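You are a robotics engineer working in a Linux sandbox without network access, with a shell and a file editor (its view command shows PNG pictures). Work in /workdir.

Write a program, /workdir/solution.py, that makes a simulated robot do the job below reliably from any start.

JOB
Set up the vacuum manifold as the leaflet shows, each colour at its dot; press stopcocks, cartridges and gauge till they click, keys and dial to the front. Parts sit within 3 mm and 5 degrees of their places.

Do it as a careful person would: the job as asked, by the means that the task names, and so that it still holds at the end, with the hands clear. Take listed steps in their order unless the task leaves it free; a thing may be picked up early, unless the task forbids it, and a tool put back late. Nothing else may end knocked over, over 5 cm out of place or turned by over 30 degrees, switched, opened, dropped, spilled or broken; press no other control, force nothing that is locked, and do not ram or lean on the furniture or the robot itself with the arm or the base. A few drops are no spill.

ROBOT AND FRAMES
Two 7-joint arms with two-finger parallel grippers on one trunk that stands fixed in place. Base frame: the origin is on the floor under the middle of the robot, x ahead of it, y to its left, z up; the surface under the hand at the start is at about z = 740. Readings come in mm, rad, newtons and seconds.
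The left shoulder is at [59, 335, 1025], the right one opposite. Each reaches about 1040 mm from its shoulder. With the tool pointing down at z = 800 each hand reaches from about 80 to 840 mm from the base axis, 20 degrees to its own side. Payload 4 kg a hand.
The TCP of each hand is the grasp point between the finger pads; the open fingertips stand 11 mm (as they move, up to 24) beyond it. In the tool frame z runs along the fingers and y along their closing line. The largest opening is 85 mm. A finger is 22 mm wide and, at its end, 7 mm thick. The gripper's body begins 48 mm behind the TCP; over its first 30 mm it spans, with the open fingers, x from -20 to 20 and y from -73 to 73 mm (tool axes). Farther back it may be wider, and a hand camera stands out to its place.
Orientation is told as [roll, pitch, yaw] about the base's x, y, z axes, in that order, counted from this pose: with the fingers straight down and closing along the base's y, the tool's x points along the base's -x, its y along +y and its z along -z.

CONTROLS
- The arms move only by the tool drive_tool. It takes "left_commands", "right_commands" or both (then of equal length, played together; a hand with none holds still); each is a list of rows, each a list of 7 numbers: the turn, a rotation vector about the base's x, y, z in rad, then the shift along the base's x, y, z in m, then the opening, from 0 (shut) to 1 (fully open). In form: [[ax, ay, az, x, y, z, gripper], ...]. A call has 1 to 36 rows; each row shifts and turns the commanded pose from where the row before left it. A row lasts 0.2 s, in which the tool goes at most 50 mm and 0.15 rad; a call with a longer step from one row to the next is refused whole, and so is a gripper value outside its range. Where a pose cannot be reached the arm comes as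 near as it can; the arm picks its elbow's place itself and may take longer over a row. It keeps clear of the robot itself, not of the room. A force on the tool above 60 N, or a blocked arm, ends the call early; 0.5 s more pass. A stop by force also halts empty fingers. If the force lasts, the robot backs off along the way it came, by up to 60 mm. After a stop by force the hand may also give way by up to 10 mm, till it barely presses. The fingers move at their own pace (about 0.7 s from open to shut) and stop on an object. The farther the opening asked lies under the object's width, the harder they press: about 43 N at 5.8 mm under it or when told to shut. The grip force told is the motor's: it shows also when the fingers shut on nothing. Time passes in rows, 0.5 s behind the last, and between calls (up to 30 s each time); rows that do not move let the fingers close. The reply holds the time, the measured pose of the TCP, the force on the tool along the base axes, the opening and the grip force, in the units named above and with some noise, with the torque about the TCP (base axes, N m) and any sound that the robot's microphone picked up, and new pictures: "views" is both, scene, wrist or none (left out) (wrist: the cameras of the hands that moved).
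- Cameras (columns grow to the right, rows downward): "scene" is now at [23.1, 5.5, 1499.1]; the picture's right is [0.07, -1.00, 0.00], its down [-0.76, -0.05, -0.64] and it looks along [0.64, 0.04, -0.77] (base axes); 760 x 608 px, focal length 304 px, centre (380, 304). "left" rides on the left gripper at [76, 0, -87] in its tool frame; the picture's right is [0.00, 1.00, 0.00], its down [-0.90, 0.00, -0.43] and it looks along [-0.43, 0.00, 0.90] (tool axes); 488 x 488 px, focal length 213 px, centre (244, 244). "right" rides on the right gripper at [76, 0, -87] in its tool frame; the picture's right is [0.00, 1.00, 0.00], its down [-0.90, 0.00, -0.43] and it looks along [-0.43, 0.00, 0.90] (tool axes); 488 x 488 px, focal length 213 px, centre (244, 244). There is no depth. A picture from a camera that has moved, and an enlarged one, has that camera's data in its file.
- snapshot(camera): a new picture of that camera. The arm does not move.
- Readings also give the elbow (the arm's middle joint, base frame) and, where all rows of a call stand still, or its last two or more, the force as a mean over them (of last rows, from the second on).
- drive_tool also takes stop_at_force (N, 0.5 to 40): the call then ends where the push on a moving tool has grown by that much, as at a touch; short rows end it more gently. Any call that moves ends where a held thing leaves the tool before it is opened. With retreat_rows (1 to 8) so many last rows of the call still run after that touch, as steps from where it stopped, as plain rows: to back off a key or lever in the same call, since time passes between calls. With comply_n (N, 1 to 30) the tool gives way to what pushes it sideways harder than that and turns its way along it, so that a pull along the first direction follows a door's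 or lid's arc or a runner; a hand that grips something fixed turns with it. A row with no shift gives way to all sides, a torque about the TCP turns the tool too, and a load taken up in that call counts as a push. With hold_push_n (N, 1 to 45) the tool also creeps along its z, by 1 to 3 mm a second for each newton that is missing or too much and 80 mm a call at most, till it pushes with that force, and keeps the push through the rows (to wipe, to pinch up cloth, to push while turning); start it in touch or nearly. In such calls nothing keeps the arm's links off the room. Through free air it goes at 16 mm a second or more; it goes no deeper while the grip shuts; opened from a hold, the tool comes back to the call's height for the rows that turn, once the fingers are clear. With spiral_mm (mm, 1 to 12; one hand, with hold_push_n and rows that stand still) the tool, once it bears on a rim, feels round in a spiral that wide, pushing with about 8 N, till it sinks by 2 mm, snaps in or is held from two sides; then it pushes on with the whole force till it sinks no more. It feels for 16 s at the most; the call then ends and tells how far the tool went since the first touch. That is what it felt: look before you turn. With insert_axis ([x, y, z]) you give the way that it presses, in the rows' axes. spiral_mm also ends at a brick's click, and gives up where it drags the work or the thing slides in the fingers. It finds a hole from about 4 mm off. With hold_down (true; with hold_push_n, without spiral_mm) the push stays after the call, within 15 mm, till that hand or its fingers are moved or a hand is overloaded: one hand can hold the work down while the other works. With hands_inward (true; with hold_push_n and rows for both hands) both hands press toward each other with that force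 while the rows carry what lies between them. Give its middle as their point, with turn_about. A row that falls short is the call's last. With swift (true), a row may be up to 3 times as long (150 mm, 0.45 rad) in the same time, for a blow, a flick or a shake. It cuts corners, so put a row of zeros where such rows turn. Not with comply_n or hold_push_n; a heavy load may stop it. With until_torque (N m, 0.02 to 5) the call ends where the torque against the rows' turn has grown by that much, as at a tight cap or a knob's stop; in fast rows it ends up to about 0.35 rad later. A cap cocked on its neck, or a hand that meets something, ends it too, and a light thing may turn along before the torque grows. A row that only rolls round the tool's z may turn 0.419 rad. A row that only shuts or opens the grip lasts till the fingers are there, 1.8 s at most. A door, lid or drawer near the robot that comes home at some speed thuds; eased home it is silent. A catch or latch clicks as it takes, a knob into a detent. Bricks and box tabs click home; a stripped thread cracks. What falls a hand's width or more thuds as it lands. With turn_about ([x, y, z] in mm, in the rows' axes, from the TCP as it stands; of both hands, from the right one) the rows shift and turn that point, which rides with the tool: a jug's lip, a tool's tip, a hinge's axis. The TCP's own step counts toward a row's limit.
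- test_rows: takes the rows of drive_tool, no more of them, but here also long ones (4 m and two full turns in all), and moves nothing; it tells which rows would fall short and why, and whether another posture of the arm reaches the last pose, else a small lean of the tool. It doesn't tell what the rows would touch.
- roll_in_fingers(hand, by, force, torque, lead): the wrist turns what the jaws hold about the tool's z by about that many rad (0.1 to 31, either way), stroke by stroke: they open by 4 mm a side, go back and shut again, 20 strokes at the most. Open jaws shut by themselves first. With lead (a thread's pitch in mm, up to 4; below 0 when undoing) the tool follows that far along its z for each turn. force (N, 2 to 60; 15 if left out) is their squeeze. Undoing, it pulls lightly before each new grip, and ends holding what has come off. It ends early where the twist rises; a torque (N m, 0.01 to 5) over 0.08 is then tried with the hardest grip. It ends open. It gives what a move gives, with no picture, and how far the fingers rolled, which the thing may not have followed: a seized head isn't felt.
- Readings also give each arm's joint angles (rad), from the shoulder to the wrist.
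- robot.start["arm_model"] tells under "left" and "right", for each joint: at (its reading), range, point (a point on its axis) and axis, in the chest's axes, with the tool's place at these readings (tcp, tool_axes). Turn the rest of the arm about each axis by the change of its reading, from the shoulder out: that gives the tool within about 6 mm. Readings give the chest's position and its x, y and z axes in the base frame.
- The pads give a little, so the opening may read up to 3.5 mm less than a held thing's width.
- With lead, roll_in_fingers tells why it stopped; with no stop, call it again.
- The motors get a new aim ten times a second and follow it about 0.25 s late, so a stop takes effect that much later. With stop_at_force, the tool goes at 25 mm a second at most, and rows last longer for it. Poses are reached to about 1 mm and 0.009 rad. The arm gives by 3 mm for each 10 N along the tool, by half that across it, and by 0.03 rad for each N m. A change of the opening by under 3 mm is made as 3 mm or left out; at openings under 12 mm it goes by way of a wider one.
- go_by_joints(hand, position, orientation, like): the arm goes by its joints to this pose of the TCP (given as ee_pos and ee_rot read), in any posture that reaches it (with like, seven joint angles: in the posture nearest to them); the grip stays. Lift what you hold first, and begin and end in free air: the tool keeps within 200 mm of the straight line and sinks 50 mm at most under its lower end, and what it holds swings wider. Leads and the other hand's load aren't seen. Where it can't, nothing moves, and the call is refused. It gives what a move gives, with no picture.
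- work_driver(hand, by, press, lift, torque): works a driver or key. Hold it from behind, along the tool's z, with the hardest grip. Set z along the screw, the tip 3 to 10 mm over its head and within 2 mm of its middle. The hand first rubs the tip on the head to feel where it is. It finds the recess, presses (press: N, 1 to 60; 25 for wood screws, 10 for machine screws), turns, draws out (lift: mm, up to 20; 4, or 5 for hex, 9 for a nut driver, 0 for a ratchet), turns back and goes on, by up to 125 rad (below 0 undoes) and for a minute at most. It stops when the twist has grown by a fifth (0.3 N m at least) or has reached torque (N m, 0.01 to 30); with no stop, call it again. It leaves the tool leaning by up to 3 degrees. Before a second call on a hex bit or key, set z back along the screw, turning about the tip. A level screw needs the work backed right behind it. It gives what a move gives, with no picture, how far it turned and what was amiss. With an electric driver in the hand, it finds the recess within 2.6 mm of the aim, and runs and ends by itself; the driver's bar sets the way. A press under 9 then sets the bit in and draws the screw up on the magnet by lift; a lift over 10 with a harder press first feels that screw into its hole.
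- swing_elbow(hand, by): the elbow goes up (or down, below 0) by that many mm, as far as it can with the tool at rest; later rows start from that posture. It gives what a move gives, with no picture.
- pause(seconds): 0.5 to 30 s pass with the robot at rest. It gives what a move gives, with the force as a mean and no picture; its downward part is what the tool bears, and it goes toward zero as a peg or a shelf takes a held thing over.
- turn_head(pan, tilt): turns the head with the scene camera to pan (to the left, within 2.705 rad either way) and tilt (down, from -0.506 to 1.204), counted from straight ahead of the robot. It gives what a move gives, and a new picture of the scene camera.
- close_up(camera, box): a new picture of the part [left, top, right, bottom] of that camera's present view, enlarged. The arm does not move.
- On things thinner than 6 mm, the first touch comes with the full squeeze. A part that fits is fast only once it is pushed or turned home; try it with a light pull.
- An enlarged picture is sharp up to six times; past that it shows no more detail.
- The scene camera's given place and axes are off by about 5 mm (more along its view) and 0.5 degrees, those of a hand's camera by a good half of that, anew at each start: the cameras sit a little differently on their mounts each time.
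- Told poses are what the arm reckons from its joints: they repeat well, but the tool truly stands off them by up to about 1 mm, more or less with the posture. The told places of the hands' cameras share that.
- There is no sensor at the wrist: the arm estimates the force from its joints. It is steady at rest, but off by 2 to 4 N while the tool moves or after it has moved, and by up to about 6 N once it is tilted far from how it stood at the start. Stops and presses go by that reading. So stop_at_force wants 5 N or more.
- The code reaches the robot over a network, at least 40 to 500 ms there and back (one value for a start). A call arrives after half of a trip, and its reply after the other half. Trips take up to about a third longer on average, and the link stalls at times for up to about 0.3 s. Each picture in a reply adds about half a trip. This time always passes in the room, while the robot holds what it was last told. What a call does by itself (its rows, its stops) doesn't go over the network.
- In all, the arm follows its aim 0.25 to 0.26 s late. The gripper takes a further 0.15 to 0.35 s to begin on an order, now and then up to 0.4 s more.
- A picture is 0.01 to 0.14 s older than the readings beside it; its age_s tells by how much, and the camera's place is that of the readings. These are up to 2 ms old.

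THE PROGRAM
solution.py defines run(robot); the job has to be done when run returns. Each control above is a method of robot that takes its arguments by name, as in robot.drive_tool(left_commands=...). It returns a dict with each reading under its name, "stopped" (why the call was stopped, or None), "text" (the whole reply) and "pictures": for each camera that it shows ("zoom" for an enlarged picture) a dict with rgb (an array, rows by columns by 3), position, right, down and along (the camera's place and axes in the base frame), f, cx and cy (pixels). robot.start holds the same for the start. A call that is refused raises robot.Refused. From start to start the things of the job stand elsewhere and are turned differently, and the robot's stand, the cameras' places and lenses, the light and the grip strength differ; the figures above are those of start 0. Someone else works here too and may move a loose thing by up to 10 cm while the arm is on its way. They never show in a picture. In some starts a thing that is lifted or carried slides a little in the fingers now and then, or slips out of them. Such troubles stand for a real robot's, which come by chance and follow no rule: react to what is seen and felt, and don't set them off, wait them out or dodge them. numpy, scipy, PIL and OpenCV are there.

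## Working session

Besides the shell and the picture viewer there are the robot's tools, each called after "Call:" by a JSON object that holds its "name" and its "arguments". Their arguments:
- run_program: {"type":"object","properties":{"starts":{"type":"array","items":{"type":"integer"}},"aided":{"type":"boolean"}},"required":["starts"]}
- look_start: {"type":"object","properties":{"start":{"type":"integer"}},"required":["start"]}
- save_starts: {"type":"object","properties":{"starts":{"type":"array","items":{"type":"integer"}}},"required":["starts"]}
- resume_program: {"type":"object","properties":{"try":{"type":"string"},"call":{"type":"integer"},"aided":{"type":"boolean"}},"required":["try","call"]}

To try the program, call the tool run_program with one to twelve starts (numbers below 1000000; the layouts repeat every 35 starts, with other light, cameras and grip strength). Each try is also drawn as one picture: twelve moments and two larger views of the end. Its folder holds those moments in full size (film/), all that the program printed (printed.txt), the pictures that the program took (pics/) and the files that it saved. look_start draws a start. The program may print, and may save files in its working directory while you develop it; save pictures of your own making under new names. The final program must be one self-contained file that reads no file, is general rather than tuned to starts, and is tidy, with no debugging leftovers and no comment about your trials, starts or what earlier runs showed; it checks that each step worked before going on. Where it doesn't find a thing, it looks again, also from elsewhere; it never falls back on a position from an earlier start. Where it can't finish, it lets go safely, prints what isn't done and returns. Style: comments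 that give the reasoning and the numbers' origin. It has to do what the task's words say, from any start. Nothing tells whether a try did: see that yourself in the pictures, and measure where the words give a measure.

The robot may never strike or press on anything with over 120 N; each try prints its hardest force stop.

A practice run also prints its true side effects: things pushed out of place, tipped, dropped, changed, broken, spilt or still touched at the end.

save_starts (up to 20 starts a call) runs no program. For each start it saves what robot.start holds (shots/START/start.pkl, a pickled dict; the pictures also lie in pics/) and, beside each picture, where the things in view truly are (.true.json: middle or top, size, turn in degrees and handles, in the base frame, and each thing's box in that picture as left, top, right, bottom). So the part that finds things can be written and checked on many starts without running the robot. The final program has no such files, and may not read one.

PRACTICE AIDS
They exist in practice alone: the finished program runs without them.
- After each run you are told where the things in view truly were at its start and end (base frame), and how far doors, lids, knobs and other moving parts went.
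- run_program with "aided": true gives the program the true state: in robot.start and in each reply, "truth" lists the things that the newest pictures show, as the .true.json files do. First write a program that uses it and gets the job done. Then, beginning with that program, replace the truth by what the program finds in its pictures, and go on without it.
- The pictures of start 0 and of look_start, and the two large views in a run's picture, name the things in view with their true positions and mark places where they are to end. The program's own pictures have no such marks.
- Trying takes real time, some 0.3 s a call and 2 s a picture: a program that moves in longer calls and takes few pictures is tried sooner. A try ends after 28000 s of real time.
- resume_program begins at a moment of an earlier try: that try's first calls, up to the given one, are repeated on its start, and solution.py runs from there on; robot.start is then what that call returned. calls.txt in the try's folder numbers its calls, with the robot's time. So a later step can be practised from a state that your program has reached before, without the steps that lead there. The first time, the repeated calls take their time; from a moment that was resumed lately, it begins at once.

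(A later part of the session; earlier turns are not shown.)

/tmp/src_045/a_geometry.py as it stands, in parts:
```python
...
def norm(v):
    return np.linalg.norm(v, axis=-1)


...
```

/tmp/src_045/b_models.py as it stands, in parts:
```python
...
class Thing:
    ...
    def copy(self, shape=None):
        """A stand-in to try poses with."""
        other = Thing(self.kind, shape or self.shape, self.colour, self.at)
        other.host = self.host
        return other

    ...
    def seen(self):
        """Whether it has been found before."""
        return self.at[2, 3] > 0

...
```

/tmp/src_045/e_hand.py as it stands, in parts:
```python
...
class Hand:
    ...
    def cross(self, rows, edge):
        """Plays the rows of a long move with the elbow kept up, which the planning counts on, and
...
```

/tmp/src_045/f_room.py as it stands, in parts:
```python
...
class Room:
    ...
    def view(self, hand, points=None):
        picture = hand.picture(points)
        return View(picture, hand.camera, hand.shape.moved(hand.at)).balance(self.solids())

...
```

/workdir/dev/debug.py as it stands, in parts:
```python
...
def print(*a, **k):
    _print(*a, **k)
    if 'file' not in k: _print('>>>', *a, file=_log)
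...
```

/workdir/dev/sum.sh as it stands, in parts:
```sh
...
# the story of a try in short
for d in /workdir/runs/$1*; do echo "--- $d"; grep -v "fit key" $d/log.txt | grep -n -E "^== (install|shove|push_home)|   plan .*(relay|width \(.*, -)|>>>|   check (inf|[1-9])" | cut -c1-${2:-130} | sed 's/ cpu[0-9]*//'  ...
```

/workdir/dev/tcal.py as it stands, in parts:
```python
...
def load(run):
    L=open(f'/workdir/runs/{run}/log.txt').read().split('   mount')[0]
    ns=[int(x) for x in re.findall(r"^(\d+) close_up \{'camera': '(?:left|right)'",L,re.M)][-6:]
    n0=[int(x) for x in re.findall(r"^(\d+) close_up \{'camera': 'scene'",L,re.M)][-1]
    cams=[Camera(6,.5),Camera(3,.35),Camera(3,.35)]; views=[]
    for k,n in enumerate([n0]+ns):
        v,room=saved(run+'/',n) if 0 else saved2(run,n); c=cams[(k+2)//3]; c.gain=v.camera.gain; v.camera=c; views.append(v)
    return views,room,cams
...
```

```bash
cd /workdir && grep -v "fit key" runs/045_start7/log.txt | sed -n 456,600p | sed 's/ q \[[^]]*\]//; s/ cpu[0-9]*//' | cut -c1-150
```

```text
== install plate
== pick plate
== plan plate
   plan left cost 4.9 width (13, 21) spot (13.799999999999997, 0, 18.8) lean 23 direct
211 t447 l drive 26 [266.3 365.5 -34.9] at [764.8, 405.6, 893.1] F [-1.7, -0.4, 1.0] w 21.7 0.1
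212 snapshot {'camera': 'left'}
   fit plate q0.92 d [-2.9 -1.8  0. ] [ 0.   0.  -0.1] at [761.8 453.4 740. ] -2.1 | err [-0.2  0.4  0.1] yaw -0.1 tilt 0/0
== plan plate
   plan left cost 4.9 width (13, 21) spot (13.799999999999997, 0, 18.8) lean 23 direct
213 t449 l drive 7 [  8.6  43.9 -88.2] at [773.4, 449.0, 804.9] F [-1.1, -0.2, 1.0] w 21.3 0.0
214 close_up {'camera': 'left', 'box': [0, 0, 488, 488]}
   fit plate q0.94 d [0.4 0.1 0.5] [0.  0.  0.1] at [762.3 453.5 740.5] -2.0 | err [0.3 0.5 0.5] yaw -0.0 tilt 0/0
215 t450 l drive 1 [0.5 0.6 0. ] at [774.2, 450.6, 805.1] F [-1.2, -1.4, 0.6] w 21.3 0.0
216 t451 l drive 1 [-0.3 -1.  -0.2] at [774.2, 449.0, 805.1] F [-2.0, -0.9, 0.3] w 21.7 0.1
217 t452 l drive 1 [-0.3  0.6 -0.2] at [773.7, 449.2, 805.5] F [-1.6, -0.5, -0.6] w 21.7 0.0
218 t453 l drive 4 [  0.    0.  -19.8] at [773.5, 449.4, 783.9] F [-1.2, -1.3, 1.0] w 21.3 0.1
219 t454 l drive 1 [0.4 0.2 1.8] at [773.7, 449.8, 786.7] F [-0.9, -1.2, -0.1] w 21.3 0.1
220 t456 l drive 1 [0. 0. 0.] at [773.5, 449.7, 786.3] F [-0.6, -1.0, -0.1] w 13.3 45.2
221 close_up {'camera': 'left', 'box': [0, 0, 488, 488]}
   fit plate q0.93 d [ 0.  -0.2  0.7] [ 0. -0. -0.] at [762.  453.5 740.7] -2.1 | err [-0.   0.5  0.7] yaw -0.1 tilt 0/0
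222 t457 l drive 2 [ 0.  0. 10.] at [773.4, 450.2, 795.5] F [-0.8, -1.1, -1.8] w 13.3 44.7
== plan plate
   plan left cost 0.3 width (13, 21) spot (13.799999999999997, 0, 18.8) lean 22 direct
== approach left
223 t463 l drive 28 [-184.  -307.3   87. ] at [589.8, 142.3, 884.0] F [1.5, -1.3, -2.8] w 12.9 44.7
224 t466 l drive 8 [-48.9 -48.1  57.1] at [540.8, 94.7, 941.1] F [1.6, -0.3, -2.1] w 12.9 44.6
225 snapshot {'camera': 'left'}
   fit base q0.81 d [ 0.3  0.3 -0. ] [ 0.   0.  -0.1] at [499.5  90.2 740. ] 150.9 | err [0.8 0.1 0.5] yaw -0.1 tilt 0/0
226 t469 l drive 8 [-52.8  -1.  -55.8] at [487.6, 93.2, 885.7] F [2.1, -0.1, -2.2] w 12.9 44.6
227 close_up {'camera': 'left', 'box': [0, 0, 488, 488]}
== feel left
   rim [488.3  94.1 870.3]
228 t470 l drive 1 [0.6 0.8 0. ] at [488.5, 94.6, 885.9] F [1.0, -0.6, -2.2] w 12.9 44.0
229 t471 l drive 1 [-0.3 -0.6 -0.2] at [488.6, 93.1, 884.6] F [0.6, 0.1, -2.4] w 12.9 45.1
230 t474 l drive 13 [  0.    0.  -26.3] at [487.7, 92.7, 870.0] F [-0.2, -0.7, 1.8] w 12.9 44.5 stopped in row 10 (left hand): the force on the tool c
   rim [491.   98.9 870. ]
231 t475 l drive 2 [0. 0. 4.] at [488.3, 93.4, 873.8] F [1.6, -1.2, -2.8] w 12.9 44.8
232 close_up {'camera': 'left', 'box': [0, 0, 488, 488]}
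   fit plate q0.29 d [ 0.2 -0.4 -0.3] [ 0.1 -0.1  0.2] at [497.1  84.7 827.5] 151.4 | err [1.1 1.6 0.5] yaw 6.4 tilt 0/2
   fit plate q0.36 d [ 0.7  0.1 -0.4] [ 0.  -0.1 -2.8] at [497.6  85.2 827.3] 148.4 | err [1.6 2.1 0.3] yaw 3.4 tilt 0/2
   fit plate q0.46 d [ 0.1 -0.1 -0.3] [ 0.5 -0.8 -3.8] at [496.9  85.  827.5] 147.4 | err [0.8 1.9 0.5] yaw 2.4 tilt 1/2
== enter left
   rim [491.   98.9 870. ]
233 t476 l drive 1 [ 2.6  5.4 -0.8] at [490.9, 98.6, 873.1] F [1.0, -1.1, -2.1] w 12.9 45.4
234 t478 l drive 12 [  0.    0.  -20.1] at [490.5, 98.1, 871.0] F [1.5, -0.5, -1.6] w 12.9 44.8 stopped in row 6 (left hand): the force on the tool ch
== wiggle
235 t482 l drive 18 [  0.   0. -12.] at [492.3, 98.5, 870.2] F [-2.5, 1.7, 19.0] w 12.9 44.5
236 t484 l drive 2 [ 0.   0.  11.2] at [491.4, 99.2, 870.2] F [1.1, 0.1, -0.6] w 12.9 44.8
237 t501 l drive 1 [0. 0. 0.] at [490.7, 100.2, 868.6] F [-0.7, -1.8, 7.2] w 12.5 44.6 the left tool went since the first touch: [-0.4, 1.2, -1.5]
238 t502 l drive 1 [0.  0.  5.9] at [491.2, 102.1, 870.6] F [2.0, -1.3, -2.1] w 12.5 44.9
239 t503 l drive 10 [  0.    0.  -17.6] at [491.4, 102.3, 868.8] F [2.0, 0.1, 0.6] w 12.5 44.9 stopped in row 5 (left hand): the force on the tool cha
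== wiggle
240 t507 l drive 18 [-0.  0.  4.] at [491.7, 102.0, 872.7] F [0.7, -0.1, -1.7] w 12.5 44.5
241 t508 l drive 1 [ 0.   0.  -0.1] at [491.8, 102.0, 872.7] F [0.7, -0.1, -1.7] w 12.5 44.7
242 t509 l drive 2 [0. 0. 7.] at [491.4, 102.0, 879.9] F [0.7, -0.3, -2.8] w 12.5 44.6
>>> the plate does not go in
== plan plate
   plan left cost 0.3 width (13, 21) spot (13.799999999999997, 0, 18.8) lean 22 direct
== approach left
243 t512 l drive 8 [49.3 -6.9 59.7] at [540.4, 95.6, 939.1] F [0.9, -0.1, -3.0] w 12.5 45.1
244 snapshot {'camera': 'left'}
   fit base q0.79 d [ 0.2 -0.4 -0. ] [0. 0. 0.] at [499.7  89.8 740. ] 150.9 | err [ 1.  -0.3  0.5] yaw -0.1 tilt 0/0
   search base 121 0.26 [500.5  89.2 740. ]
   fit base q0.82 d [-0.8  0.6 -0. ] [ 0.   0.  -1.5] at [499.7  89.8 740. ] 150.9 | err [ 1.  -0.3  0.5] yaw -0.1 tilt 0/0
245 t514 l drive 8 [-52.2  -1.6 -54.1] at [488.6, 93.6, 885.0] F [1.5, 0.6, -2.6] w 12.5 45.0
246 close_up {'camera': 'left', 'box': [0, 0, 488, 488]}
== feel left
   rim [488.5  93.6 870. ]
247 t518 l drive 14 [  0.   0. -27.] at [489.1, 93.6, 868.9] F [1.1, -1.0, 0.1] w 12.5 44.6 stopped in row 12 (left hand): the force on the tool chang
   rim [491.2  98.4 869. ]
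248 t519 l drive 2 [0.  0.  4.1] at [488.8, 93.8, 872.3] F [0.9, -0.4, -2.4] w 12.5 45.0
249 close_up {'camera': 'left', 'box': [0, 0, 488, 488]}
   fit plate q0.30 d [ 0.1 -0.3 -0.2] [-0.   0.  -1.1] at [497.3  85.1 827.1] 149.7 | err [ 0.4  2.  -0.9] yaw 6.7 tilt 0/0
   fit plate q0.34 d [ 0.2 -0.  -0.3] [-0.1  0.1 -3.1] at [497.3  85.3 827. ] 147.7 | err [ 0.4  2.3 -1. ] yaw 4.7 tilt 0/0
   fit plate q0.33 d [ 0.2 -0.1 -0.1] [-0.2  0.3 -3.8] at [497.4  85.3 827.1] 147.0 | err [ 0.5  2.3 -0.8] yaw 4.0 tilt 0/0
== enter left
   rim [491.2  98.5 869. ]
250 t520 l drive 1 [ 2.4  4.6 -0.3] at [491.3, 98.5, 872.5] F [0.9, -0.8, -2.5] w 12.5 44.6
251 t522 l drive 12 [  0.    0.  -20.5] at [491.6, 98.2, 868.7] F [0.5, -0.6, -1.2] w 12.5 44.6 stopped in row 7 (left hand): the force on the tool ch
== wiggle
252 t527 l drive 18 [  0.   0. -12.] at [492.5, 98.2, 868.8] F [-2.4, 2.0, 19.3] w 12.5 45.0
253 t528 l drive 2 [ 0.   0.  12.1] at [491.1, 98.6, 868.8] F [0.7, 0.2, -2.7] w 12.5 44.6
254 t545 l drive 1 [0. 0. 0.] at [491.6, 99.9, 867.4] F [-1.1, -0.4, 5.5] w 12.5 45.4 the left tool went since the first touch: [0.2, 1.4, -1.3]
255 t546 l drive 1 [0. 0. 5.] at [491.5, 101.2, 867.5] F [0.5, -0.3, -3.6] w 12.5 44.2
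256 t548 l drive 9 [  0.    0.  -15.5] at [491.9, 101.1, 867.2] F [0.4, -0.2, -0.7] w 12.5 44.6 stopped in row 5 (left hand): the force on the tool ch
== wiggle
257 t552 l drive 18 [-0.  0.  4.] at [492.2, 101.2, 871.6] F [0.5, 0.1, -2.3] w 12.5 44.8
258 t552 l drive 1 [0.  0.  0.4] at [492.2, 101.2, 871.3] F [0.6, 0.2, -2.3] w 12.5 44.5
259 t554 l drive 2 [0. 0. 7.] at [492.2, 101.2, 878.2] F [1.3, 1.1, -3.2] w 12.5 45.3
>>> the plate does not go in
== plan plate
   plan left cost 4.3 width (13, 21) spot (13.799999999999997, 0, 18.8) lean 22 relay [600. 340. 740.] tilt 0
== approach left
260 t558 l drive 20 [101.7 249.3 -78.2] at [593.5, 351.0, 800.3] F [1.5, -1.1, -2.4] w 12.5 45.2
261 close_up {'camera': 'left', 'box': [0, 0, 488, 488]}
   rim [593.9 350.5 785. ]
262 t562 l drive 14 [  0.    0.  -27.3] at [593.7, 350.8, 783.2] F [1.4, -0.8, 1.5] w 12.5 44.5 stopped in row 12 (left hand): the force on the tool c
263 t563 l drive 1 [0. 0. 0.] at [593.8, 350.8, 783.2] F [1.1, 0.1, 0.3] w 21.3 0.1
264 t564 l drive 3 [ 0.   0.  24.6] at [593.7, 350.7, 807.8] F [0.9, 0.2, -0.9] w 21.3 0.0
== pick plate
== plan plate
   plan left cost 0.8 width (58, 66) spot (0, 0, 6.8) lean 0 direct
265 t568 l drive 16 [ 56.1 -10.9  86.2] at [649.3, 339.6, 894.0] F [0.3, -0.6, 0.0] w 66.5 0.0
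266 snapshot {'camera': 'left'}
   fit plate q0.93 d [-1.4 -1.4 -0. ] [ 0.  0. -8.] at [598.4 338.4 740. ] 127.0 | err [-0.6  0.4  0. ] yaw -0.0 tilt 0/0
== plan plate
   plan left cost 0.8 width (58, 66) spot (0, 0, 6.8) lean 0 direct
267 t571 l drive 8 [ -50.9   -1.2 -105.3] at [598.8, 338.5, 788.6] F [0.0, -0.6, 0.2] w 66.5 0.1
268 close_up {'camera': 'left', 'box': [0, 0, 488, 488]}
   fit plate q0.95 d [-0.1  0.5  0.1] [0. 0. 0.] at [598.3 338.9 740.1] 127.0 | err [-0.7  0.9  0.1] yaw -0.0 tilt 0/0
269 t573 l drive 5 [  0.    0.  -22.3] at [598.6, 338.8, 766.8] F [1.1, -0.7, 0.2] w 66.5 0.2
270 t575 l drive 1 [0. 0. 0.] at [598.5, 338.7, 767.0] F [1.0, -0.8, 1.2] w 58.1 44.8
271 close_up {'camera': 'left', 'box': [0, 0, 488, 488]}
   fit plate q0.94 d [0.  0.3 0.3] [ 0.   0.  -0.1] at [598.3 339.2 740.3] 127.1 | err [-0.7  1.2  0.3] yaw 0.1 tilt 0/0
272 t576 l drive 2 [ 0.  0. 10.] at [598.8, 339.0, 776.0] F [-1.4, -1.5, -2.9] w 58.1 44.1
== plan plate
   plan left cost 0.0 width (58, 66) spot (0, 0, 6.8) lean 0 direct
== approach left
273 t583 l drive 29 [-157.8 -344.3  123.5] at [441.3, -6.2, 900.3] F [0.6, -0.3, -3.2] w 58.1 44.4
274 snapshot {'camera': 'left'}
   fit base q0.74 d [-0.4  0.8  0. ] [ 0.   0.  -0.1] at [499.4  90.6 740. ] 150.8 | err [-0.4  0.5  0.5] yaw -0.2 tilt 0/0
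   search base 121 0.34 [498.7  90.8 740. ]
   fit base q0.72 d [ 0.6 -0.2 -0. ] [ 0.   0.  -3.1] at [499.3  90.6 740. ] 150.8 | err [-0.4  0.5  0.5] yaw -0.2 tilt 0/0
275 t586 l drive 9 [ 56.1  90.8 -34.3] at [497.6, 85.0, 865.7] F [0.2, -0.8, -1.5] w 58.1 44.1
276 close_up {'camera': 'left', 'box': [0, 0, 488, 488]}
== feel left
   rim [497.   85.4 851. ]
277 t587 l drive 1 [-0.6  0.4  0. ] at [496.7, 84.7, 866.0] F [0.2, -0.3, -1.7] w 58.1 44.3
278 t588 l drive 1 [ 0.3  0.7 -0.3] at [497.5, 85.9, 865.3] F [0.6, 0.3, -2.0] w 58.1 44.2
279 t591 l drive 13 [  0.    0.  -26.3] at [497.8, 85.4, 850.9] F [0.4, -0.6, 0.2] w 58.1 44.4 stopped in row 11 (left hand): the force on the tool ch
   rim [499.7  90.2 850.9]
280 t592 l drive 2 [0. 0. 4.] at [496.7, 85.9, 854.9] F [0.9, -0.7, -2.9] w 58.1 44.7
281 close_up {'camera': 'left', 'box': [0, 0, 488, 488]}
   fit plate q0.94 d [0.1 0.1 0.2] [-0.1 -0.3 -0. ] at [496.6  86.4 828.2] 150.8 | err [-0.6  0.5  0.2] yaw -0.2 tilt 0/0
   fit plate q0.94 d [0.1 0.1 0.2] [-0.1 -0.3 -0. ] at [496.6  86.4 828.2] 150.8 | err [-0.6  0.5  0.2] yaw -0.2 tilt 0/0
   fit plate q0.93 d [0.1 0.1 0.2] [-0.2 -0.3 -0. ] at [496.6  86.4 828.2] 150.8 | err [-0.6  0.5  0.2] yaw -0.2 tilt 1/0
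== enter left
   rim [499.7  90.  850.9]
282 t593 l drive 1 [ 3.   4.1 -1. ] at [500.0, 88.9, 853.7] F [-1.0, -0.6, -1.7] w 58.1 43.9
283 t594 l drive 1 [-0.3  1.1  0.2] at [499.9, 90.7, 854.1] F [-0.1, -0.4, -2.3] w 58.1 44.1
284 t595 l drive 1 [-0.2 -0.7 -0.2] at [499.2, 90.5, 853.7] F [0.2, -0.6, -1.8] w 58.1 44.3
285 t598 l drive 11 [  0.    0.  -19.8] at [500.1, 90.0, 845.9] F [-0.8, 0.6, 0.6] w 58.1 44.4 stopped in row 9 (left hand): the force on the tool cha
286 t599 l drive 1 [0. 0. 0.] at [500.2, 90.0, 845.8] F [-0.3, 0.4, 0.3] w 66.5 0.0
287 t600 l drive 2 [ 0.   0.  23.1] at [499.8, 90.4, 869.0] F [0.4, -0.2, -1.9] w 66.5 0.2
== check plate
```

```bash
cd /workdir && cat dev/lib.py; sed -n '/^def fit/,/^def [a-z]*(/p' src/c_vision.py | head -90; sed -n '/^def freedom/,/^def /p' src/*.py
```

```text
import sys,glob
sys.path.insert(0,'/workdir/dev')
for f in sorted(glob.glob('/workdir/src/*.py')): exec(compile(open(f).read(),f,'exec'))
from PIL import Image
np.set_printoptions(precision=2,suppress=True,linewidth=200)
def toolpose(r,h): return pose(r[h+'_ee_pos'],Rotation.from_euler('xyz',r[h+'_ee_rot']).as_rotvec())@spin(np.pi,Y)
def handshape(r,h): w=r[h+'_grip_width']; return (fingers_shape(w)+wrist_shape(w)).moved(toolpose(r,h))
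LAB=RGB.copy(); LAB[PAINT['glass']]=(0,255,255); LAB[PAINT['grey']]=(150,150,200); LAB[PAINT['any']]=(255,0,255); LAB[PAINT['white']]=255; LAB[PAINT['black']]=0
def drawn(view,things,scale=1,others=None):
    im=cv2.resize(np.clip(view.rgb,0,255).astype(np.uint8),None,fx=scale,fy=scale,interpolation=cv2.INTER_CUBIC)
    for t in things:
        if not t.known: continue
        rest=union([view.blind]+[u.placed for u in things if u is not t and u.known])
        P=carry(t.at,edges(view,t,rest,3).points)
        for p in view.pixel(P): cv2.circle(im,tuple(np.round((p+.5)*scale-.5).astype(int)),1,(255,0,255),-1)
    return im
def sheet(ims,cols,out='/tmp/m.png'):
    h=max(i.shape[0] for i in ims); w=max(i.shape[1] for i in ims); M=np.zeros((h*-(-len(ims)//cols),w*cols,3),np.uint8)
    for k,i in enumerate(ims): M[k//cols*h:k//cols*h+i.shape[0],k%cols*w:k%cols*w+i.shape[1]]=i
    Image.fromarray(M).save(out)
def saved(run,n):
    "the view and the room as they were at call n of a run"
    import pickle
    d=pickle.load(open(glob.glob(f'/workdir/runs/{run}*/ov/{n:03d}.pkl')[0],'rb'))
    class Rb: Refused=Exception; start=pickle.load(open('/workdir/shots/0/start.pkl','rb'))
    room=Room(Link(Rb)); cam=Camera(3,.3); cam.mount,cam.gain=d['mount'],d['gain']
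    for t,(at,h) in zip(room.things,d['things']): t.found=at is not None and at[2,3]>0; t.at=np.eye(4) if at is None else at; t.host=None if h is None else room.things[h]
    room.tools=d['tools']; room.table=d.get('table',np.array([(170,-540),(960,800.)])); room.by={t.name:t for t in room.things}
    return View(dict(d['picture'],rgb=cv2.imdecode(d['picture']['rgb'],1)),cam,Shape(*d['blind'])).balance(room.solids()),room
def fit(views, loose, others, spans, cameras=(), leads=()):
    """Moves the loose things ({thing: freedom}) and the cameras' mounts till the models' edges
    lie on the pictures'. Each round looks for them anew, unless they are given as `leads`.
    Gives for each thing the share of its edges found within 1.5 pixels."""
    motions = {**loose, **{camera: camera.doubt for camera in cameras}}
    ends = np.cumsum([0] + [m.shape[1] for m in motions.values()])
    cells = {key: slice(a, b) for key, a, b in zip(motions, ends, ends[1:])}
    starts = {key: key.at if key in loose else key.mount for key in motions}
    state = np.zeros(ends[-1])
    for span in spans:
        sightings = leads or [
            edges(view, thing, union([others] + [t.placed for t in loose if t is not thing]), span)
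            for view, thing in itertools.product(views, loose)]
        for _ in range(4):
            # Gauss-Newton with Cauchy weights; a reading is good to a sixth of the span.
            stiffness, pull = np.eye(len(state)), -state
            tally = {thing: np.zeros(2) for thing in loose}
            for view, thing, points, normals, worth, sought in sightings:
                link = inv(view.at) @ thing.at
                seen = carry(link, points)
                normals = normals * (view.focal / np.maximum(seen[:, 2:], 1))
                miss, own = dot(seen, normals), normals @ link[:3, :3]
                slopes = np.zeros((len(miss), len(state)))
                slopes[:, cells[thing]] = np.c_[own, np.cross(points, own)] @ loose[thing]
                if view.camera in cells:
                    slopes[:, cells[view.camera]] = -np.c_[
                        normals, np.cross(seen, normals)] @ view.camera.doubt
                weight = worth / ((span / 6) ** 2 + miss ** 2)
                stiffness += slopes.T * weight @ slopes
                pull = pull - slopes.T @ (weight * miss)
                tally[thing] += worth[abs(miss) < 1.5].sum(), sought
            state = state + np.linalg.solve(stiffness, pull)
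            for key, motion in motions.items():
                moved = starts[key] @ pose(*np.split(motion @ state[cells[key]], 2))
                setattr(key, 'at' if key in loose else 'mount', moved)
    return {thing: found / max(sought, 10) for thing, (found, sought) in tally.items()}

def freedom(at, slides, turns, about=None):
    """The small motions open to a thing, as columns in its own frame; each is given in the
    room's axes, as long as it is likely to be."""
    lever = np.zeros(3) if about is None else origin(at) - about
    columns = [(s, np.zeros(3)) for s in slides] + [(np.cross(w, lever), w) for w in turns]
    return (np.array(columns, float) @ at[:3, :3]).reshape(-1, 6).T


def fit(views, loose, others, spans, cameras=(), leads=()):
```

```bash
cd /workdir && grep -v "fit key" runs/045_start43/log.txt | sed -n 1095,1180p | sed 's/ q \[[^]]*\]//; s/ cpu[0-9]*//' | cut -c1-150
```

```text
== plan black cartridge
   plan left cost 7.1 width (15, 27) spot (0, 0, 22) lean 45 direct
498 t943 l drive 5 [-11.5  -2.8 -31.2] at [547.0, -101.5, 847.7] F [2.0, 2.6, 2.1] w 27.3 0.0
499 close_up {'camera': 'left', 'box': [155, 135, 317, 297]}
   fit black cartridge q0.61 d [ 0.9  0.  -0.4] [ 0.  0. -0.] at [563.  -97.7 748.1] 104.0 
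   search black cartridge 29 0.45 [562.1 -97.7 748.5]
   fit black cartridge q0.62 d [ 0.9  0.  -0.4] [ 0.  0. -0.] at [563.  -97.7 748.1] 104.0 
500 t944 l drive 1 [ 1.4  0.2 -0. ] at [548.3, -100.9, 847.7] F [1.7, 2.4, 2.2] w 27.3 0.1
501 t947 l drive 11 [  0.    0.  -52.1] at [548.7, -101.0, 795.9] F [-0.3, 1.3, -0.3] w 27.3 0.2
502 t949 l drive 1 [0. 0. 0.] at [548.7, -100.9, 796.2] F [-0.2, 1.3, -0.1] w 15.9 42.9
503 close_up {'camera': 'left', 'box': [154, 210, 316, 372]}
   fit black cartridge q0.63 d [ 0.7 -0.7  1. ] [0. 0. 0.] at [563.6 -98.  749.5] 103.7 
504 t950 l drive 3 [ 0.  0. 12.] at [548.3, -100.7, 808.3] F [0.8, 1.4, -0.3] w 15.9 42.5
== plan black cartridge
   plan left cost 2.6 width (15, 27) spot (0, 0, 22) lean 45 direct
== approach left
505 t956 l drive 20 [-43.3 216.3  67.9] at [505.3, 115.1, 875.8] F [1.5, 1.6, 0.3] w 15.9 42.9
506 t959 l drive 16 [-74.3  80.5  74. ] at [431.9, 195.7, 949.9] F [1.3, 2.8, -0.5] w 15.9 43.1
507 close_up {'camera': 'left', 'box': [130, 148, 346, 364]}
   fit plate q0.72 d [-0.1  0.9 -0.2] [0.  0.  0.5] at [463.3 192.7 818.8] 168.9 | err [ 0.3 -0.3 -0.2] yaw -0.1 tilt 0/0
   search plate 21 0.50 [461.4 188.7 819. ]
   fit plate q0.72 d [ 2.   4.  -0.2] [0.  0.  3.6] at [463.4 192.7 818.8] 168.9 | err [ 0.4 -0.3 -0.2] yaw -0.1 tilt 0/0
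== feel left
   rim [430.6 196.8 917.7]
508 t961 l drive 1 [-1.3  1.1  0. ] at [430.1, 197.1, 949.9] F [0.3, 2.0, -1.2] w 15.9 42.9
509 t964 l drive 17 [  0.    0.  -44.2] at [430.2, 196.7, 917.4] F [1.9, 2.7, 0.7] w 15.9 42.8 stopped in row 14 (left hand): the force on the tool ch
   rim [431.6 202.2 917.4]
510 t966 l drive 2 [0. 0. 4.] at [430.0, 196.9, 921.3] F [0.4, 1.4, 0.4] w 15.9 42.5
511 close_up {'camera': 'left', 'box': [143, 177, 331, 365]}
   fit plate q0.76 d [-0.8 -0.3 -0.8] [ 0.   0.  -0.3] at [462.5 192.4 818.2] 168.6 | err [-0.5 -0.6 -0.8] yaw -0.4 tilt 0/0
   search plate 21 0.38 [463.3 191.7 819. ]
   fit plate q0.83 d [-0.9  0.8 -1. ] [0.  0.  1.3] at [462.4 192.5 818. ] 168.7 | err [-0.6 -0.5 -0.9] yaw -0.3 tilt 0/0
   fit black cartridge q0.58 d [ 0.3 -0.1  0.7] [-0.   0.1 -0. ] at [415.1 196.3 874.6] -86.0 
   fit black cartridge q0.55 d [ 0.6 -0.   0.7] [-0.   0.1 -0. ] at [415.5 196.4 874.6] -86.0 
   fit black cartridge q0.53 d [ 0.9 -0.   0.7] [ 0.  -0.1  0. ] at [415.7 196.4 874.6] -86.0 
== enter left
   rim [430.4 202.2 917.4]
512 t967 l drive 1 [ 0.4  5.3 -0.9] at [430.2, 202.5, 920.4] F [0.6, 2.0, 0.2] w 15.9 42.7
513 t968 l drive 1 [ 0.2 -0.3  0. ] at [430.0, 202.3, 920.7] F [0.5, 1.9, -0.2] w 15.9 43.0
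514 t970 l drive 13 [  0.    0.  -22.3] at [430.6, 202.3, 917.3] F [0.6, 3.0, 1.1] w 15.9 43.3 stopped in row 6 (left hand): the force on the tool cha
== wiggle
515 t975 l drive 18 [  0.   0. -12.] at [431.8, 202.1, 917.3] F [0.7, 3.6, 26.5] w 15.9 43.0
516 t976 l drive 2 [ 0.  0. 12.] at [430.7, 202.0, 917.4] F [1.0, 1.7, 0.7] w 15.9 42.9
517 t993 l drive 1 [0. 0. 0.] at [425.3, 201.2, 916.1] F [13.3, 2.6, 6.9] w 15.9 42.8 the left tool went since the first touch: [-5.4, -0.7, -1.2]
518 t994 l drive 1 [0.  0.  4.5] at [424.1, 201.8, 918.5] F [12.4, 2.2, 2.4] w 15.9 42.5
519 t996 l drive 12 [  0.    0.  -20.1] at [425.4, 202.1, 916.6] F [2.2, 2.5, 1.2] w 15.9 42.5 stopped in row 6 (left hand): the force on the tool cha
== wiggle
520 t1000 l drive 18 [-0.  0.  4.] at [424.6, 201.7, 920.5] F [1.1, 1.8, 1.6] w 15.9 42.7
521 t1001 l drive 1 [ 0.   0.  -0.1] at [424.6, 201.7, 920.4] F [1.0, 1.8, 1.5] w 15.9 42.5
522 t1003 l drive 3 [0. 0. 9.] at [425.2, 201.6, 929.5] F [0.4, 0.0, 0.5] w 15.9 42.8
>>> the black cartridge does not go in
== plan black cartridge
   plan left cost 2.5 width (15, 27) spot (0, 0, 22) lean 45 direct
== approach left
523 t1004 l drive 5 [ 4.1 -4.8 20.4] at [428.8, 196.8, 949.4] F [0.9, 2.0, 1.4] w 15.9 43.2
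524 close_up {'camera': 'left', 'box': [129, 148, 346, 365]}
   fit plate q0.80 d [ 0.8 -0.8 -0.2] [0.  0.  0.4] at [463.2 191.7 818.8] 169.0 | err [ 1.2 -0.3 -0.2] yaw 0.0 tilt 0/0
   search plate 21 0.46 [460.4 190.5 819. ]
   fit plate q0.79 d [ 2.5  1.3 -0.2] [0.  0.  1.9] at [462.8 191.8 818.8] 169.1 | err [ 0.8 -0.2 -0.2] yaw 0.1 tilt 0/0
== feel left
   rim [430.1 195.8 917.4]
525 t1006 l drive 1 [ 1.3 -1.   0. ] at [430.0, 196.1, 949.6] F [1.4, 1.4, 0.3] w 15.9 43.0
526 t1010 l drive 17 [  0.    0.  -44.2] at [430.2, 196.3, 917.5] F [-0.3, 1.4, 2.4] w 15.9 42.8 stopped in row 14 (left hand): the force on the tool 
   rim [431.1 201.2 917.5]
527 t1011 l drive 2 [0. 0. 4.] at [429.9, 196.2, 921.2] F [-0.3, 1.5, 1.5] w 15.9 42.5
528 close_up {'camera': 'left', 'box': [144, 177, 332, 365]}
   fit plate q0.81 d [-1.2  0.2 -0.9] [ 0.   0.  -0.1] at [462.  191.9 818.1] 168.9 | err [-0.  -0.1 -0.9] yaw -0.1 tilt 0/0
   fit black cartridge q0.58 d [0.3 0.1 1.1] [ 0.  -0.1 -0. ] at [415.  196.  874.9] -86.0 
   fit black cartridge q0.51 d [1.  0.2 1.2] [ 0.  -0.1 -0. ] at [415.7 196.  875. ] -86.0 
   fit black cartridge q0.48 d [2.3 0.3 1. ] [ 0.1 -1.7 -0. ] at [417.  196.1 874.8] -86.0 
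== enter left
   rim [429.7 201.4 917.4]
529 t1012 l drive 1 [-0.2  5.2 -0.7] at [430.0, 201.1, 920.7] F [1.1, 2.4, 1.1] w 15.9 42.9
530 t1014 l drive 13 [  0.    0.  -22.2] at [430.2, 200.8, 917.4] F [1.9, 1.8, 0.9] w 15.9 43.1 stopped in row 7 (left hand): the force on the tool ch
== wiggle
531 t1019 l drive 18 [  0.   0. -12.] at [431.7, 201.1, 917.2] F [0.3, 1.9, 28.4] w 15.9 43.1
532 t1020 l drive 2 [ 0.   0.  11.8] at [430.4, 200.9, 917.4] F [0.2, 1.5, 2.3] w 15.9 43.1
533 t1037 l drive 1 [0. 0. 0.] at [429.6, 202.6, 915.3] F [-1.2, 4.9, 9.1] w 15.9 42.7 the left tool went since the first touch: [-0.7, 1.6, -2.0]
534 t1038 l drive 1 [0. 0. 5.] at [429.1, 201.1, 915.8] F [-1.3, 3.7, -1.9] w 15.9 42.9
535 t1040 l drive 10 [  0.    0.  -17.3] at [429.1, 201.4, 915.6] F [-1.0, 4.6, 0.7] w 15.9 42.8 stopped in row 5 (left hand): the force on the tool c
== press
536 t1041 l drive 2 [-0.3  0.3 -3. ] at [429.2, 201.4, 915.5] F [-1.0, 5.3, 6.8] w 15.9 43.2
537 t1042 l drive 2 [-0.4  0.4 -3. ] at [429.2, 201.9, 915.7] F [-0.9, 4.1, 13.0] w 15.9 42.8
538 t1043 l drive 2 [-0.4 -0.  -3. ] at [429.0, 201.8, 914.4] F [0.6, 4.8, 16.7] w 15.9 42.8
539 t1044 l drive 2 [-0.   0.1 -3. ] at [429.0, 201.9, 913.9] F [1.0, 4.7, 21.2] w 15.9 42.6
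540 t1046 l drive 2 [ 0.  0. -3.] at [429.3, 201.9, 909.9] F [0.3, 3.3, 20.0] w 15.9 42.9 heard: snap
```

```bash
cd /workdir && cat > /tmp/en.py <<'E'
import re,glob,sys,collections
C=collections.Counter()
for f in sorted(glob.glob('/workdir/runs/%s_start*/log.txt'%sys.argv[1])):
    T=open(f).read()
    for blk in T.split('== install ')[1:]:
        kind=blk.split('cpu')[0].split()[-1]
        for ent in blk.split('== enter')[1:]:
            ent=re.split(r'== (check|plan|pick)',ent)[0]
            rim=re.findall(r'rim \[\s*\S+\s+\S+\s+(\S+?)\s*\]',ent)
            first=ent.split('== wiggle')[0].split('== press')[0]
            zs=re.findall(r'at \[\S+ \S+ (\S+)\].*stopped',first)
            if not zs: continue
            d=float(rim[0])-float(zs[0]); 
            cls='rim' if d<0.6 else 'taper' if d<2.6 else 'in'
            out='fail' if 'does not go in' in ent else 'spiral' if 'since the first' in ent else 'wiggle' if 'wiggle' in ent else 'ok'
            C[kind,cls,out,len(zs)]+=1
for k in sorted(C): print(k,C[k])
E
python3 /tmp/en.py '04[1-5]'
```

```text
('cartridge', 'in', 'ok', 1) 10
('cartridge', 'rim', 'fail', 1) 8
('cartridge', 'rim', 'ok', 3) 1
('cartridge', 'rim', 'spiral', 1) 41
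('cartridge', 'rim', 'wiggle', 1) 5
('cartridge', 'rim', 'wiggle', 2) 1
('cartridge', 'taper', 'ok', 1) 66
('cartridge', 'taper', 'spiral', 1) 1
('cartridge', 'taper', 'wiggle', 1) 71
('chamber', 'in', 'ok', 1) 39
('chamber', 'rim', 'fail', 1) 1
('gauge', 'in', 'ok', 1) 31
('gauge', 'in', 'wiggle', 1) 2
('gauge', 'taper', 'wiggle', 1) 5
('plate', 'in', 'ok', 1) 33
('plate', 'rim', 'fail', 1) 2
('plate', 'rim', 'wiggle', 1) 3
('plate', 'taper', 'wiggle', 1) 3
('stopcock', 'in', 'ok', 1) 137
('stopcock', 'in', 'wiggle', 1) 2
('stopcock', 'rim', 'ok', 5) 1
('stopcock', 'rim', 'wiggle', 3) 1
('stopcock', 'taper', 'spiral', 1) 27
('stopcock', 'taper', 'wiggle', 1) 73
('vial', 'in', 'ok', 1) 140
('vial', 'in', 'spiral', 1) 30
('vial', 'in', 'wiggle', 1) 7
('vial', 'taper', 'spiral', 1) 18
```

```bash
cd /workdir && cat > /tmp/en2.py <<'E'
import re,glob,sys,pickle,numpy as np
np.set_printoptions(precision=1,suppress=True,linewidth=200)
rows=[]
for f in sorted(glob.glob('/workdir/runs/%s_start*/log.txt'%sys.argv[1])):
    T=open(f).read(); run=f.split('/')[3]
    for blk in T.split('== install ')[1:]:
        name=blk.split('cpu')[0].split(); kind=name[-1]
        if kind!=sys.argv[2]: continue
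        parts=blk.split('== enter')
        for pre,ent in zip(parts,parts[1:]):
            ent=re.split(r'== (check|plan|pick)',ent)[0]
            rim=np.array(re.findall(r'rim \[([^\]]*)\]',ent)[0].split(),float)
            if rim[2]<860: continue
            n,side=re.findall(r"^(\d+) close_up \{'camera': '(\w+)'",pre,re.M)[-1]
            tool=pickle.load(open(f'/workdir/runs/{run}/ov/{int(n):03d}.pkl','rb'))['tools'][side=='right']
            y=tool[:3,1].copy(); y[2]=0; y/=np.linalg.norm(y); x=np.cross([0,0,1],y)  # x: horizontal, away from the camera
            eye=tool[:3,:3]@[76,0,-87]
            lean=np.degrees(np.arctan2(tool[:3,2]@x,-tool[2,2]))
            P=[np.array(eval(p)) for p in re.findall(r'at (\[\S+ \S+ \S+\]) F \[[^\]]*\] w \S+ \S+.*',ent)]
            L=[l for l in ent.split('\n') if ' at [' in l and ' F [' in l]
            first=[i for i,l in enumerate(L) if 'stopped' in l][0]
            d=rim[2]-P[first][2]
            if 'does not go in' in ent: fin=None
            else:
                k=[i for i,l in enumerate(L) if l.split(' w ')[1].split()[1] in ('0.0','0.1','0.2','0.3')]
                k=k[0]-1 if k else -1
                F=np.array(eval(re.findall(r'F (\[[^\]]*\])',L[k])[0]))-np.array(eval(re.findall(r'F (\[[^\]]*\])',L[first])[0]))*0
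                fin=P[k]-rim
            e=re.findall(r'fit %s %s q(\S+) .*err \[([^\]]*)\]'%tuple(name),pre.split('== feel')[-1]); pe=re.findall(r'fit plate q.*err \[([^\]]*)\]',pre.split('== feel')[-1])
            rel=np.array(e[0][1].split(),float)-np.array(pe[-1].split(),float) if e and pe else np.full(3,np.nan)
            rows.append((run,name[0],side[0],lean,d,np.array([fin@x,fin@y]) if fin is not None else np.full(2,np.nan),np.array([rel@x,rel@y]),float(e[0][0]) if e else 0))
for side in 'lr':
  for lo,hi in ((-90,-35),(-35,-10),(-10,10),(10,35),(35,90)):
    R=[r for r in rows if r[2]==side and lo<=r[3]<hi]
    if R: print(side,lo,hi,len(R),'rim',sum(r[4]<0.6 for r in R),'fin',np.nanmean([r[5] for r in R],0),np.nanstd([r[5] for r in R],0),'rel',np.nanmean([r[6] for r in R],0),np.nanstd([r[6] for r in R],0))
if len(sys.argv)>3:
  for r in rows:
    if r[4]<0.6: print(r[0],r[1],r[2],round(r[3]),r[5],r[6],r[7])
E
python3 /tmp/en2.py '04[3-5]' cartridge v 2>&1 | grep -v Warn
```

```text
  if R: print(side,lo,hi,len(R),'rim',sum(r[4]<0.6 for r in R),'fin',np.nanmean([r[5] for r in R],0),np.nanstd([r[5] for r in R],0),'rel',np.nanmean([r[6] for r in R],0),np.nanstd([r[6] for r in R],0))
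  var = nanvar(a, axis=axis, dtype=dtype, out=out, ddof=ddof,
l -90 -35 25 rim 10 fin [-0.8 -0.3] [1.1 1.1] rel [-1.7  0.1] [1.4 0.7]
l -35 -10 39 rim 13 fin [-0.9 -0.4] [1.3 0.9] rel [-1.3 -0.5] [0.9 0.6]
l 10 35 10 rim 0 fin [-0.1 -0.1] [0.4 0.4] rel [-0.5  0.2] [0.5 0.5]
r -90 -35 2 rim 0 fin [-1.6 -0.2] [0.4 0.3] rel [nan nan] [nan nan]
r -35 -10 54 rim 14 fin [-0.9  0. ] [1.3 1.2] rel [-2.  -0.1] [0.8 0.6]
r -10 10 9 rim 0 fin [ 0.4 -0.7] [0.7 0.5] rel [-0.8 -0.1] [0.4 0.5]
r 10 35 1 rim 0 fin [2.  0.3] [0. 0.] rel [nan nan] [nan nan]
043_start14 yellow l -30 [-3.3  1.3] [-2.2 -0. ] 0.53
043_start14 red l -30 [-3.2  1.6] [-1.9  0.1] 0.53
043_start16 green r -30 [-3.9  1. ] [-2.9 -0.4] 0.46
043_start16 yellow r -30 [-2.7  1.5] [-3.3 -0.1] 0.52
043_start16 red r -30 [-0.9 -3.7] [-3.9 -0.1] 0.48
043_start18 yellow l -37 [nan nan] [-4.3  0.1] 0.54
044_start17 green r -30 [-3.8 -1.3] [-1.2  0.6] 0.46
044_start17 red r -30 [-2.3  3.2] [-2.5  0.1] 0.5
044_start36 black r -30 [-0.6  0.5] [nan nan] 0
044_start38 red l -45 [-3.  -1.8] [-2.4  0.6] 0.16
044_start4 black l -45 [-0.6 -2.3] [nan nan] 0
044_start4 blue l -30 [ 0.1 -0.8] [-1.6 -1.2] 0.55
044_start4 yellow l -30 [-4.4 -1.8] [-1.3 -1.4] 0.53
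044_start43 black l -45 [-4.  -0.5] [nan nan] 0
044_start43 blue l -37 [-2.4  1.1] [-2.7 -1.2] 0.68
044_start43 yellow l -30 [-2.6 -2.4] [-1.9 -1.2] 0.57
044_start45 yellow l -30 [-0.7  0.1] [-1.4 -1.5] 0.46
044_start49 black l -45 [-0.4 -2.7] [nan nan] 0
044_start49 green l -30 [-2.1 -1.6] [-2.8 -1.5] 0.55
044_start49 yellow l -30 [nan nan] [-2.5  0.1] 0.5
044_start49 yellow l -30 [nan nan] [-2.7  0.1] 0.5
044_start49 yellow l -30 [-2.3 -0.3] [-2.4 -0.3] 0.58
044_start49 red l -30 [-0.4 -0.8] [-2.9 -0.2] 0.55
044_start7 blue r -30 [nan nan] [-2.2  0.4] 0.53
044_start7 blue r -30 [-0.4 -2.2] [-2.6  0.4] 0.53
044_start7 yellow r -30 [-6. -2.] [-2.2  0.1] 0.56
044_start7 red r -30 [-2.1  2.1] [-2.7  0.5] 0.59
045_start39 red l -45 [-0.8 -2.3] [-2.8  0.7] 0.6
045_start40 yellow l -45 [0.2 2.6] [-4.6  1.3] 0.53
045_start43 black l -45 [nan nan] [nan nan] 0
045_start43 black l -45 [-0.5 -0.1] [nan nan] 0
045_start43 green l -30 [-3.3 -1.2] [-1.9 -0.4] 0.61
045_start43 red l -30 [-3.7 -2.9] [-1.4 -0.7] 0.56
045_start45 black r -23 [-0.6 -1.2] [nan nan] 0
045_start7 blue r -30 [-3.5 -2.3] [-2.2  0.5] 0.45
045_start7 green r -30 [ 0.  -2.3] [-2. -0.] 0.44
045_start7 yellow r -30 [-4.1  2.1] [-2.2 -0.3] 0.52
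```

```bash
cd /workdir && cat > /tmp/en3.py <<'E'
import re,glob,sys,pickle,numpy as np,collections,warnings
warnings.simplefilter('ignore')
np.set_printoptions(precision=1,suppress=True,linewidth=200,sign=' ')
D=collections.defaultdict(list)
kind=sys.argv[2]
for f in sorted(glob.glob('/workdir/runs/%s_start*/log.txt'%sys.argv[1])):
    run=f.split('/')[3]; phase=None; view=None; k=0; cur=None; seen=set()
    for l in open(f):
        if l.startswith('== install'): cur=l.split('cpu')[0][11:].strip()
        if l.startswith('== ') and l.split()[1] in('pick','approach','feel','enter','check','push_home','survey'): phase=l.split()[1]; k=0
        m=re.match(r"(\d+) (close_up|snapshot) \{'camera': '(left|right)'",l)
        if m: view=int(m[1]),m[3]; k+=1; seen=set()
        if not cur or not cur.endswith(kind) or phase not in ('pick','approach','feel'): continue
        m=re.match(r'   fit (.*) q(\S+) d \[([^\]]*)\].*err \[([^\]]*)\]',l)
        if m and m[1] in (cur,'plate') and m[1] not in seen:
            seen.add(m[1])
            try: tool=pickle.load(open(f'/workdir/runs/{run}/ov/{view[0]:03d}.pkl','rb'))['tools'][view[1]=='right']
            except FileNotFoundError: continue
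            y=tool[:3,1].copy(); y[2]=0; y/=np.linalg.norm(y); x=np.cross([0,0,1],y)
            lean=np.degrees(np.arctan2(tool[:3,2]@x,-tool[2,2]))
            e=np.array(m[4].split(),float); d=np.array(m[3].split(),float)
            if np.abs(e).max()<7: D[int(np.digitize(lean,[-35,-15,15])),phase,min(k,3),m[1].split()[-1]].append([e@x,e@y,e[2],d@x,d@y,d[2],float(m[2])*10])
for key in sorted(D,key=lambda k:(k[0],['pick','approach','feel'].index(k[1]),k[2:])):
    a=np.array(D[key])
    if len(a)>4: print(['<-35','-30','0','+'][key[0]],*key[1:],len(a),'err',a.mean(0)[:3],'+-',a.std(0)[:3],'d',a.mean(0)[3:6],'q',a.mean(0)[6].round(1))
E
python3 /tmp/en3.py '04[2-5]' cartridge; grep -n "def cartridge_shape" -A14 src/b_models.py
```

```text
<-35 pick 1 cartridge 24 err [-0.8  0.8 -0.5] +- [ 1.   1.1  0.2] d [ 0.5  0.1 -0.1] q 7.7
<-35 pick 2 cartridge 23 err [-1.4  0.3 -0.4] +- [ 0.8  1.   0.4] d [-0.6 -0.4  0.1] q 6.1
<-35 pick 3 cartridge 22 err [-1.6  0.3  0.9] +- [ 0.7  1.   0.6] d [-0.4 -0.1  1.4] q 5.7
<-35 approach 1 plate 34 err [ 0.2 -0.1 -0.1] +- [ 1.   0.8  0.3] d [ 0.5 -0.1 -0.2] q 8.5
<-35 feel 1 cartridge 25 err [-1.6 -0.1  0.4] +- [ 1.1  0.7  0.8] d [-0.  -0.1  0.8] q 4.7
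<-35 feel 1 plate 34 err [-0.2 -0.1 -0.2] +- [ 1.2  0.8  0.5] d [-0.4 -0.1 -0.2] q 8.7
-30 pick 1 cartridge 91 err [-0.  -0.1 -0.5] +- [ 0.9  1.   0. ] d [ 0.5 -0.3 -0. ] q 7.9
-30 pick 2 cartridge 93 err [-0.5 -0.1 -0.4] +- [ 0.9  0.9  0.3] d [-0.5 -0.   0.1] q 6.4
-30 pick 3 cartridge 93 err [-1.3 -0.2  0.3] +- [ 0.9  1.   0.6] d [-0.8 -0.2  0.8] q 5.9
-30 approach 1 plate 109 err [-0.   0.  -0.1] +- [ 0.9  1.   0.2] d [ 0.   0.  -0.1] q 8.6
-30 feel 1 cartridge 96 err [-1.6 -0.2  0.3] +- [ 1.   1.   0.5] d [ 0.1 -0.   0.7] q 5.2
-30 feel 1 plate 109 err [-0.   0.1 -0.1] +- [ 1.   1.   0.4] d [-0.1  0.  -0.1] q 8.5
0 pick 1 cartridge 7 err [ 0.1 -1.  -0.3] +- [ 0.8  0.7  0.6] d [ 0.1 -1.3  0. ] q 7.3
0 pick 2 cartridge 7 err [ 0.  -0.7 -0.3] +- [ 0.7  0.9  0.6] d [-0.1  0.3  0. ] q 6.6
0 pick 3 cartridge 7 err [-0.1 -0.9 -0.2] +- [ 0.7  1.1  0.5] d [-0.1 -0.2  0. ] q 5.2
0 approach 1 plate 12 err [ 0.3  0.4  0. ] +- [ 0.7  0.9  0. ] d [ 0.1  0.1  0. ] q 7.9
0 feel 1 cartridge 6 err [-0.  -0.  -0.5] +- [ 0.7  1.3  0.3] d [-0.1 -0.1  0. ] q 5.7
0 feel 1 plate 13 err [ 0.3  0.2  0. ] +- [ 0.8  0.9  0. ] d [-0.  -0.1  0. ] q 7.9
+ pick 1 cartridge 13 err [ 0.2 -0.2 -0.4] +- [ 0.8  1.   0.5] d [-0.8  0.1  0. ] q 6.7
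+ pick 2 cartridge 12 err [-0.6 -0.4 -0.3] +- [ 1.   0.8  0.6] d [ 0.  -0.1  0. ] q 9.5
+ pick 3 cartridge 12 err [-0.3 -0.5 -0.3] +- [ 1.2  1.   0.6] d [ 0.3 -0.2  0. ] q 6.3
+ approach 1 plate 12 err [-0.2 -0.4  0. ] +- [ 0.8  0.8  0. ] d [ 0.3 -0.2  0. ] q 7.7
+ feel 1 cartridge 11 err [-0.7 -0.4 -0.5] +- [ 1.2  0.8  0.5] d [-0.3 -0.   0. ] q 7.6
+ feel 1 plate 11 err [-0.1 -0.5  0. ] +- [ 1.   0.8  0. ] d [ 0.1 -0.1  0. ] q 8.3
59:def cartridge_shape(colour):
60-    return union([rod(2.9, (0, 7), 'any'), rod(7.6, (7, 23.5), 'white'), rod(7.6, (23.5, 36.3), 'frost'),
61-                  rod(7.8, (36.3, 52.5), colour), rod(7.6, (52.5, 59), 'frost'),
62-                  rod(10.6, (59, 62), colour), disc(6, 62, 'frost')])
63-
64-
65-def gauge_shape():
66-    facing_front = pose((0, 0, 43.6), (np.pi / 2, 0, 0))
67-    case = rod(22, both(8), 'black') + disc(20, 8, 'white')
68-    return union([rod(4.8, (0, 8.5), 'any'), rod(8.2, (8.5, 16.5), 'brass'),
69-                  rod(3.7, (16.5, 22), 'any'), case.moved(facing_front)])
70-
71-
72-def rack_shape(length):
73-    return union([box(both(length / 2), both(24.6), (0, RACK_TOP), 'grey')]
```

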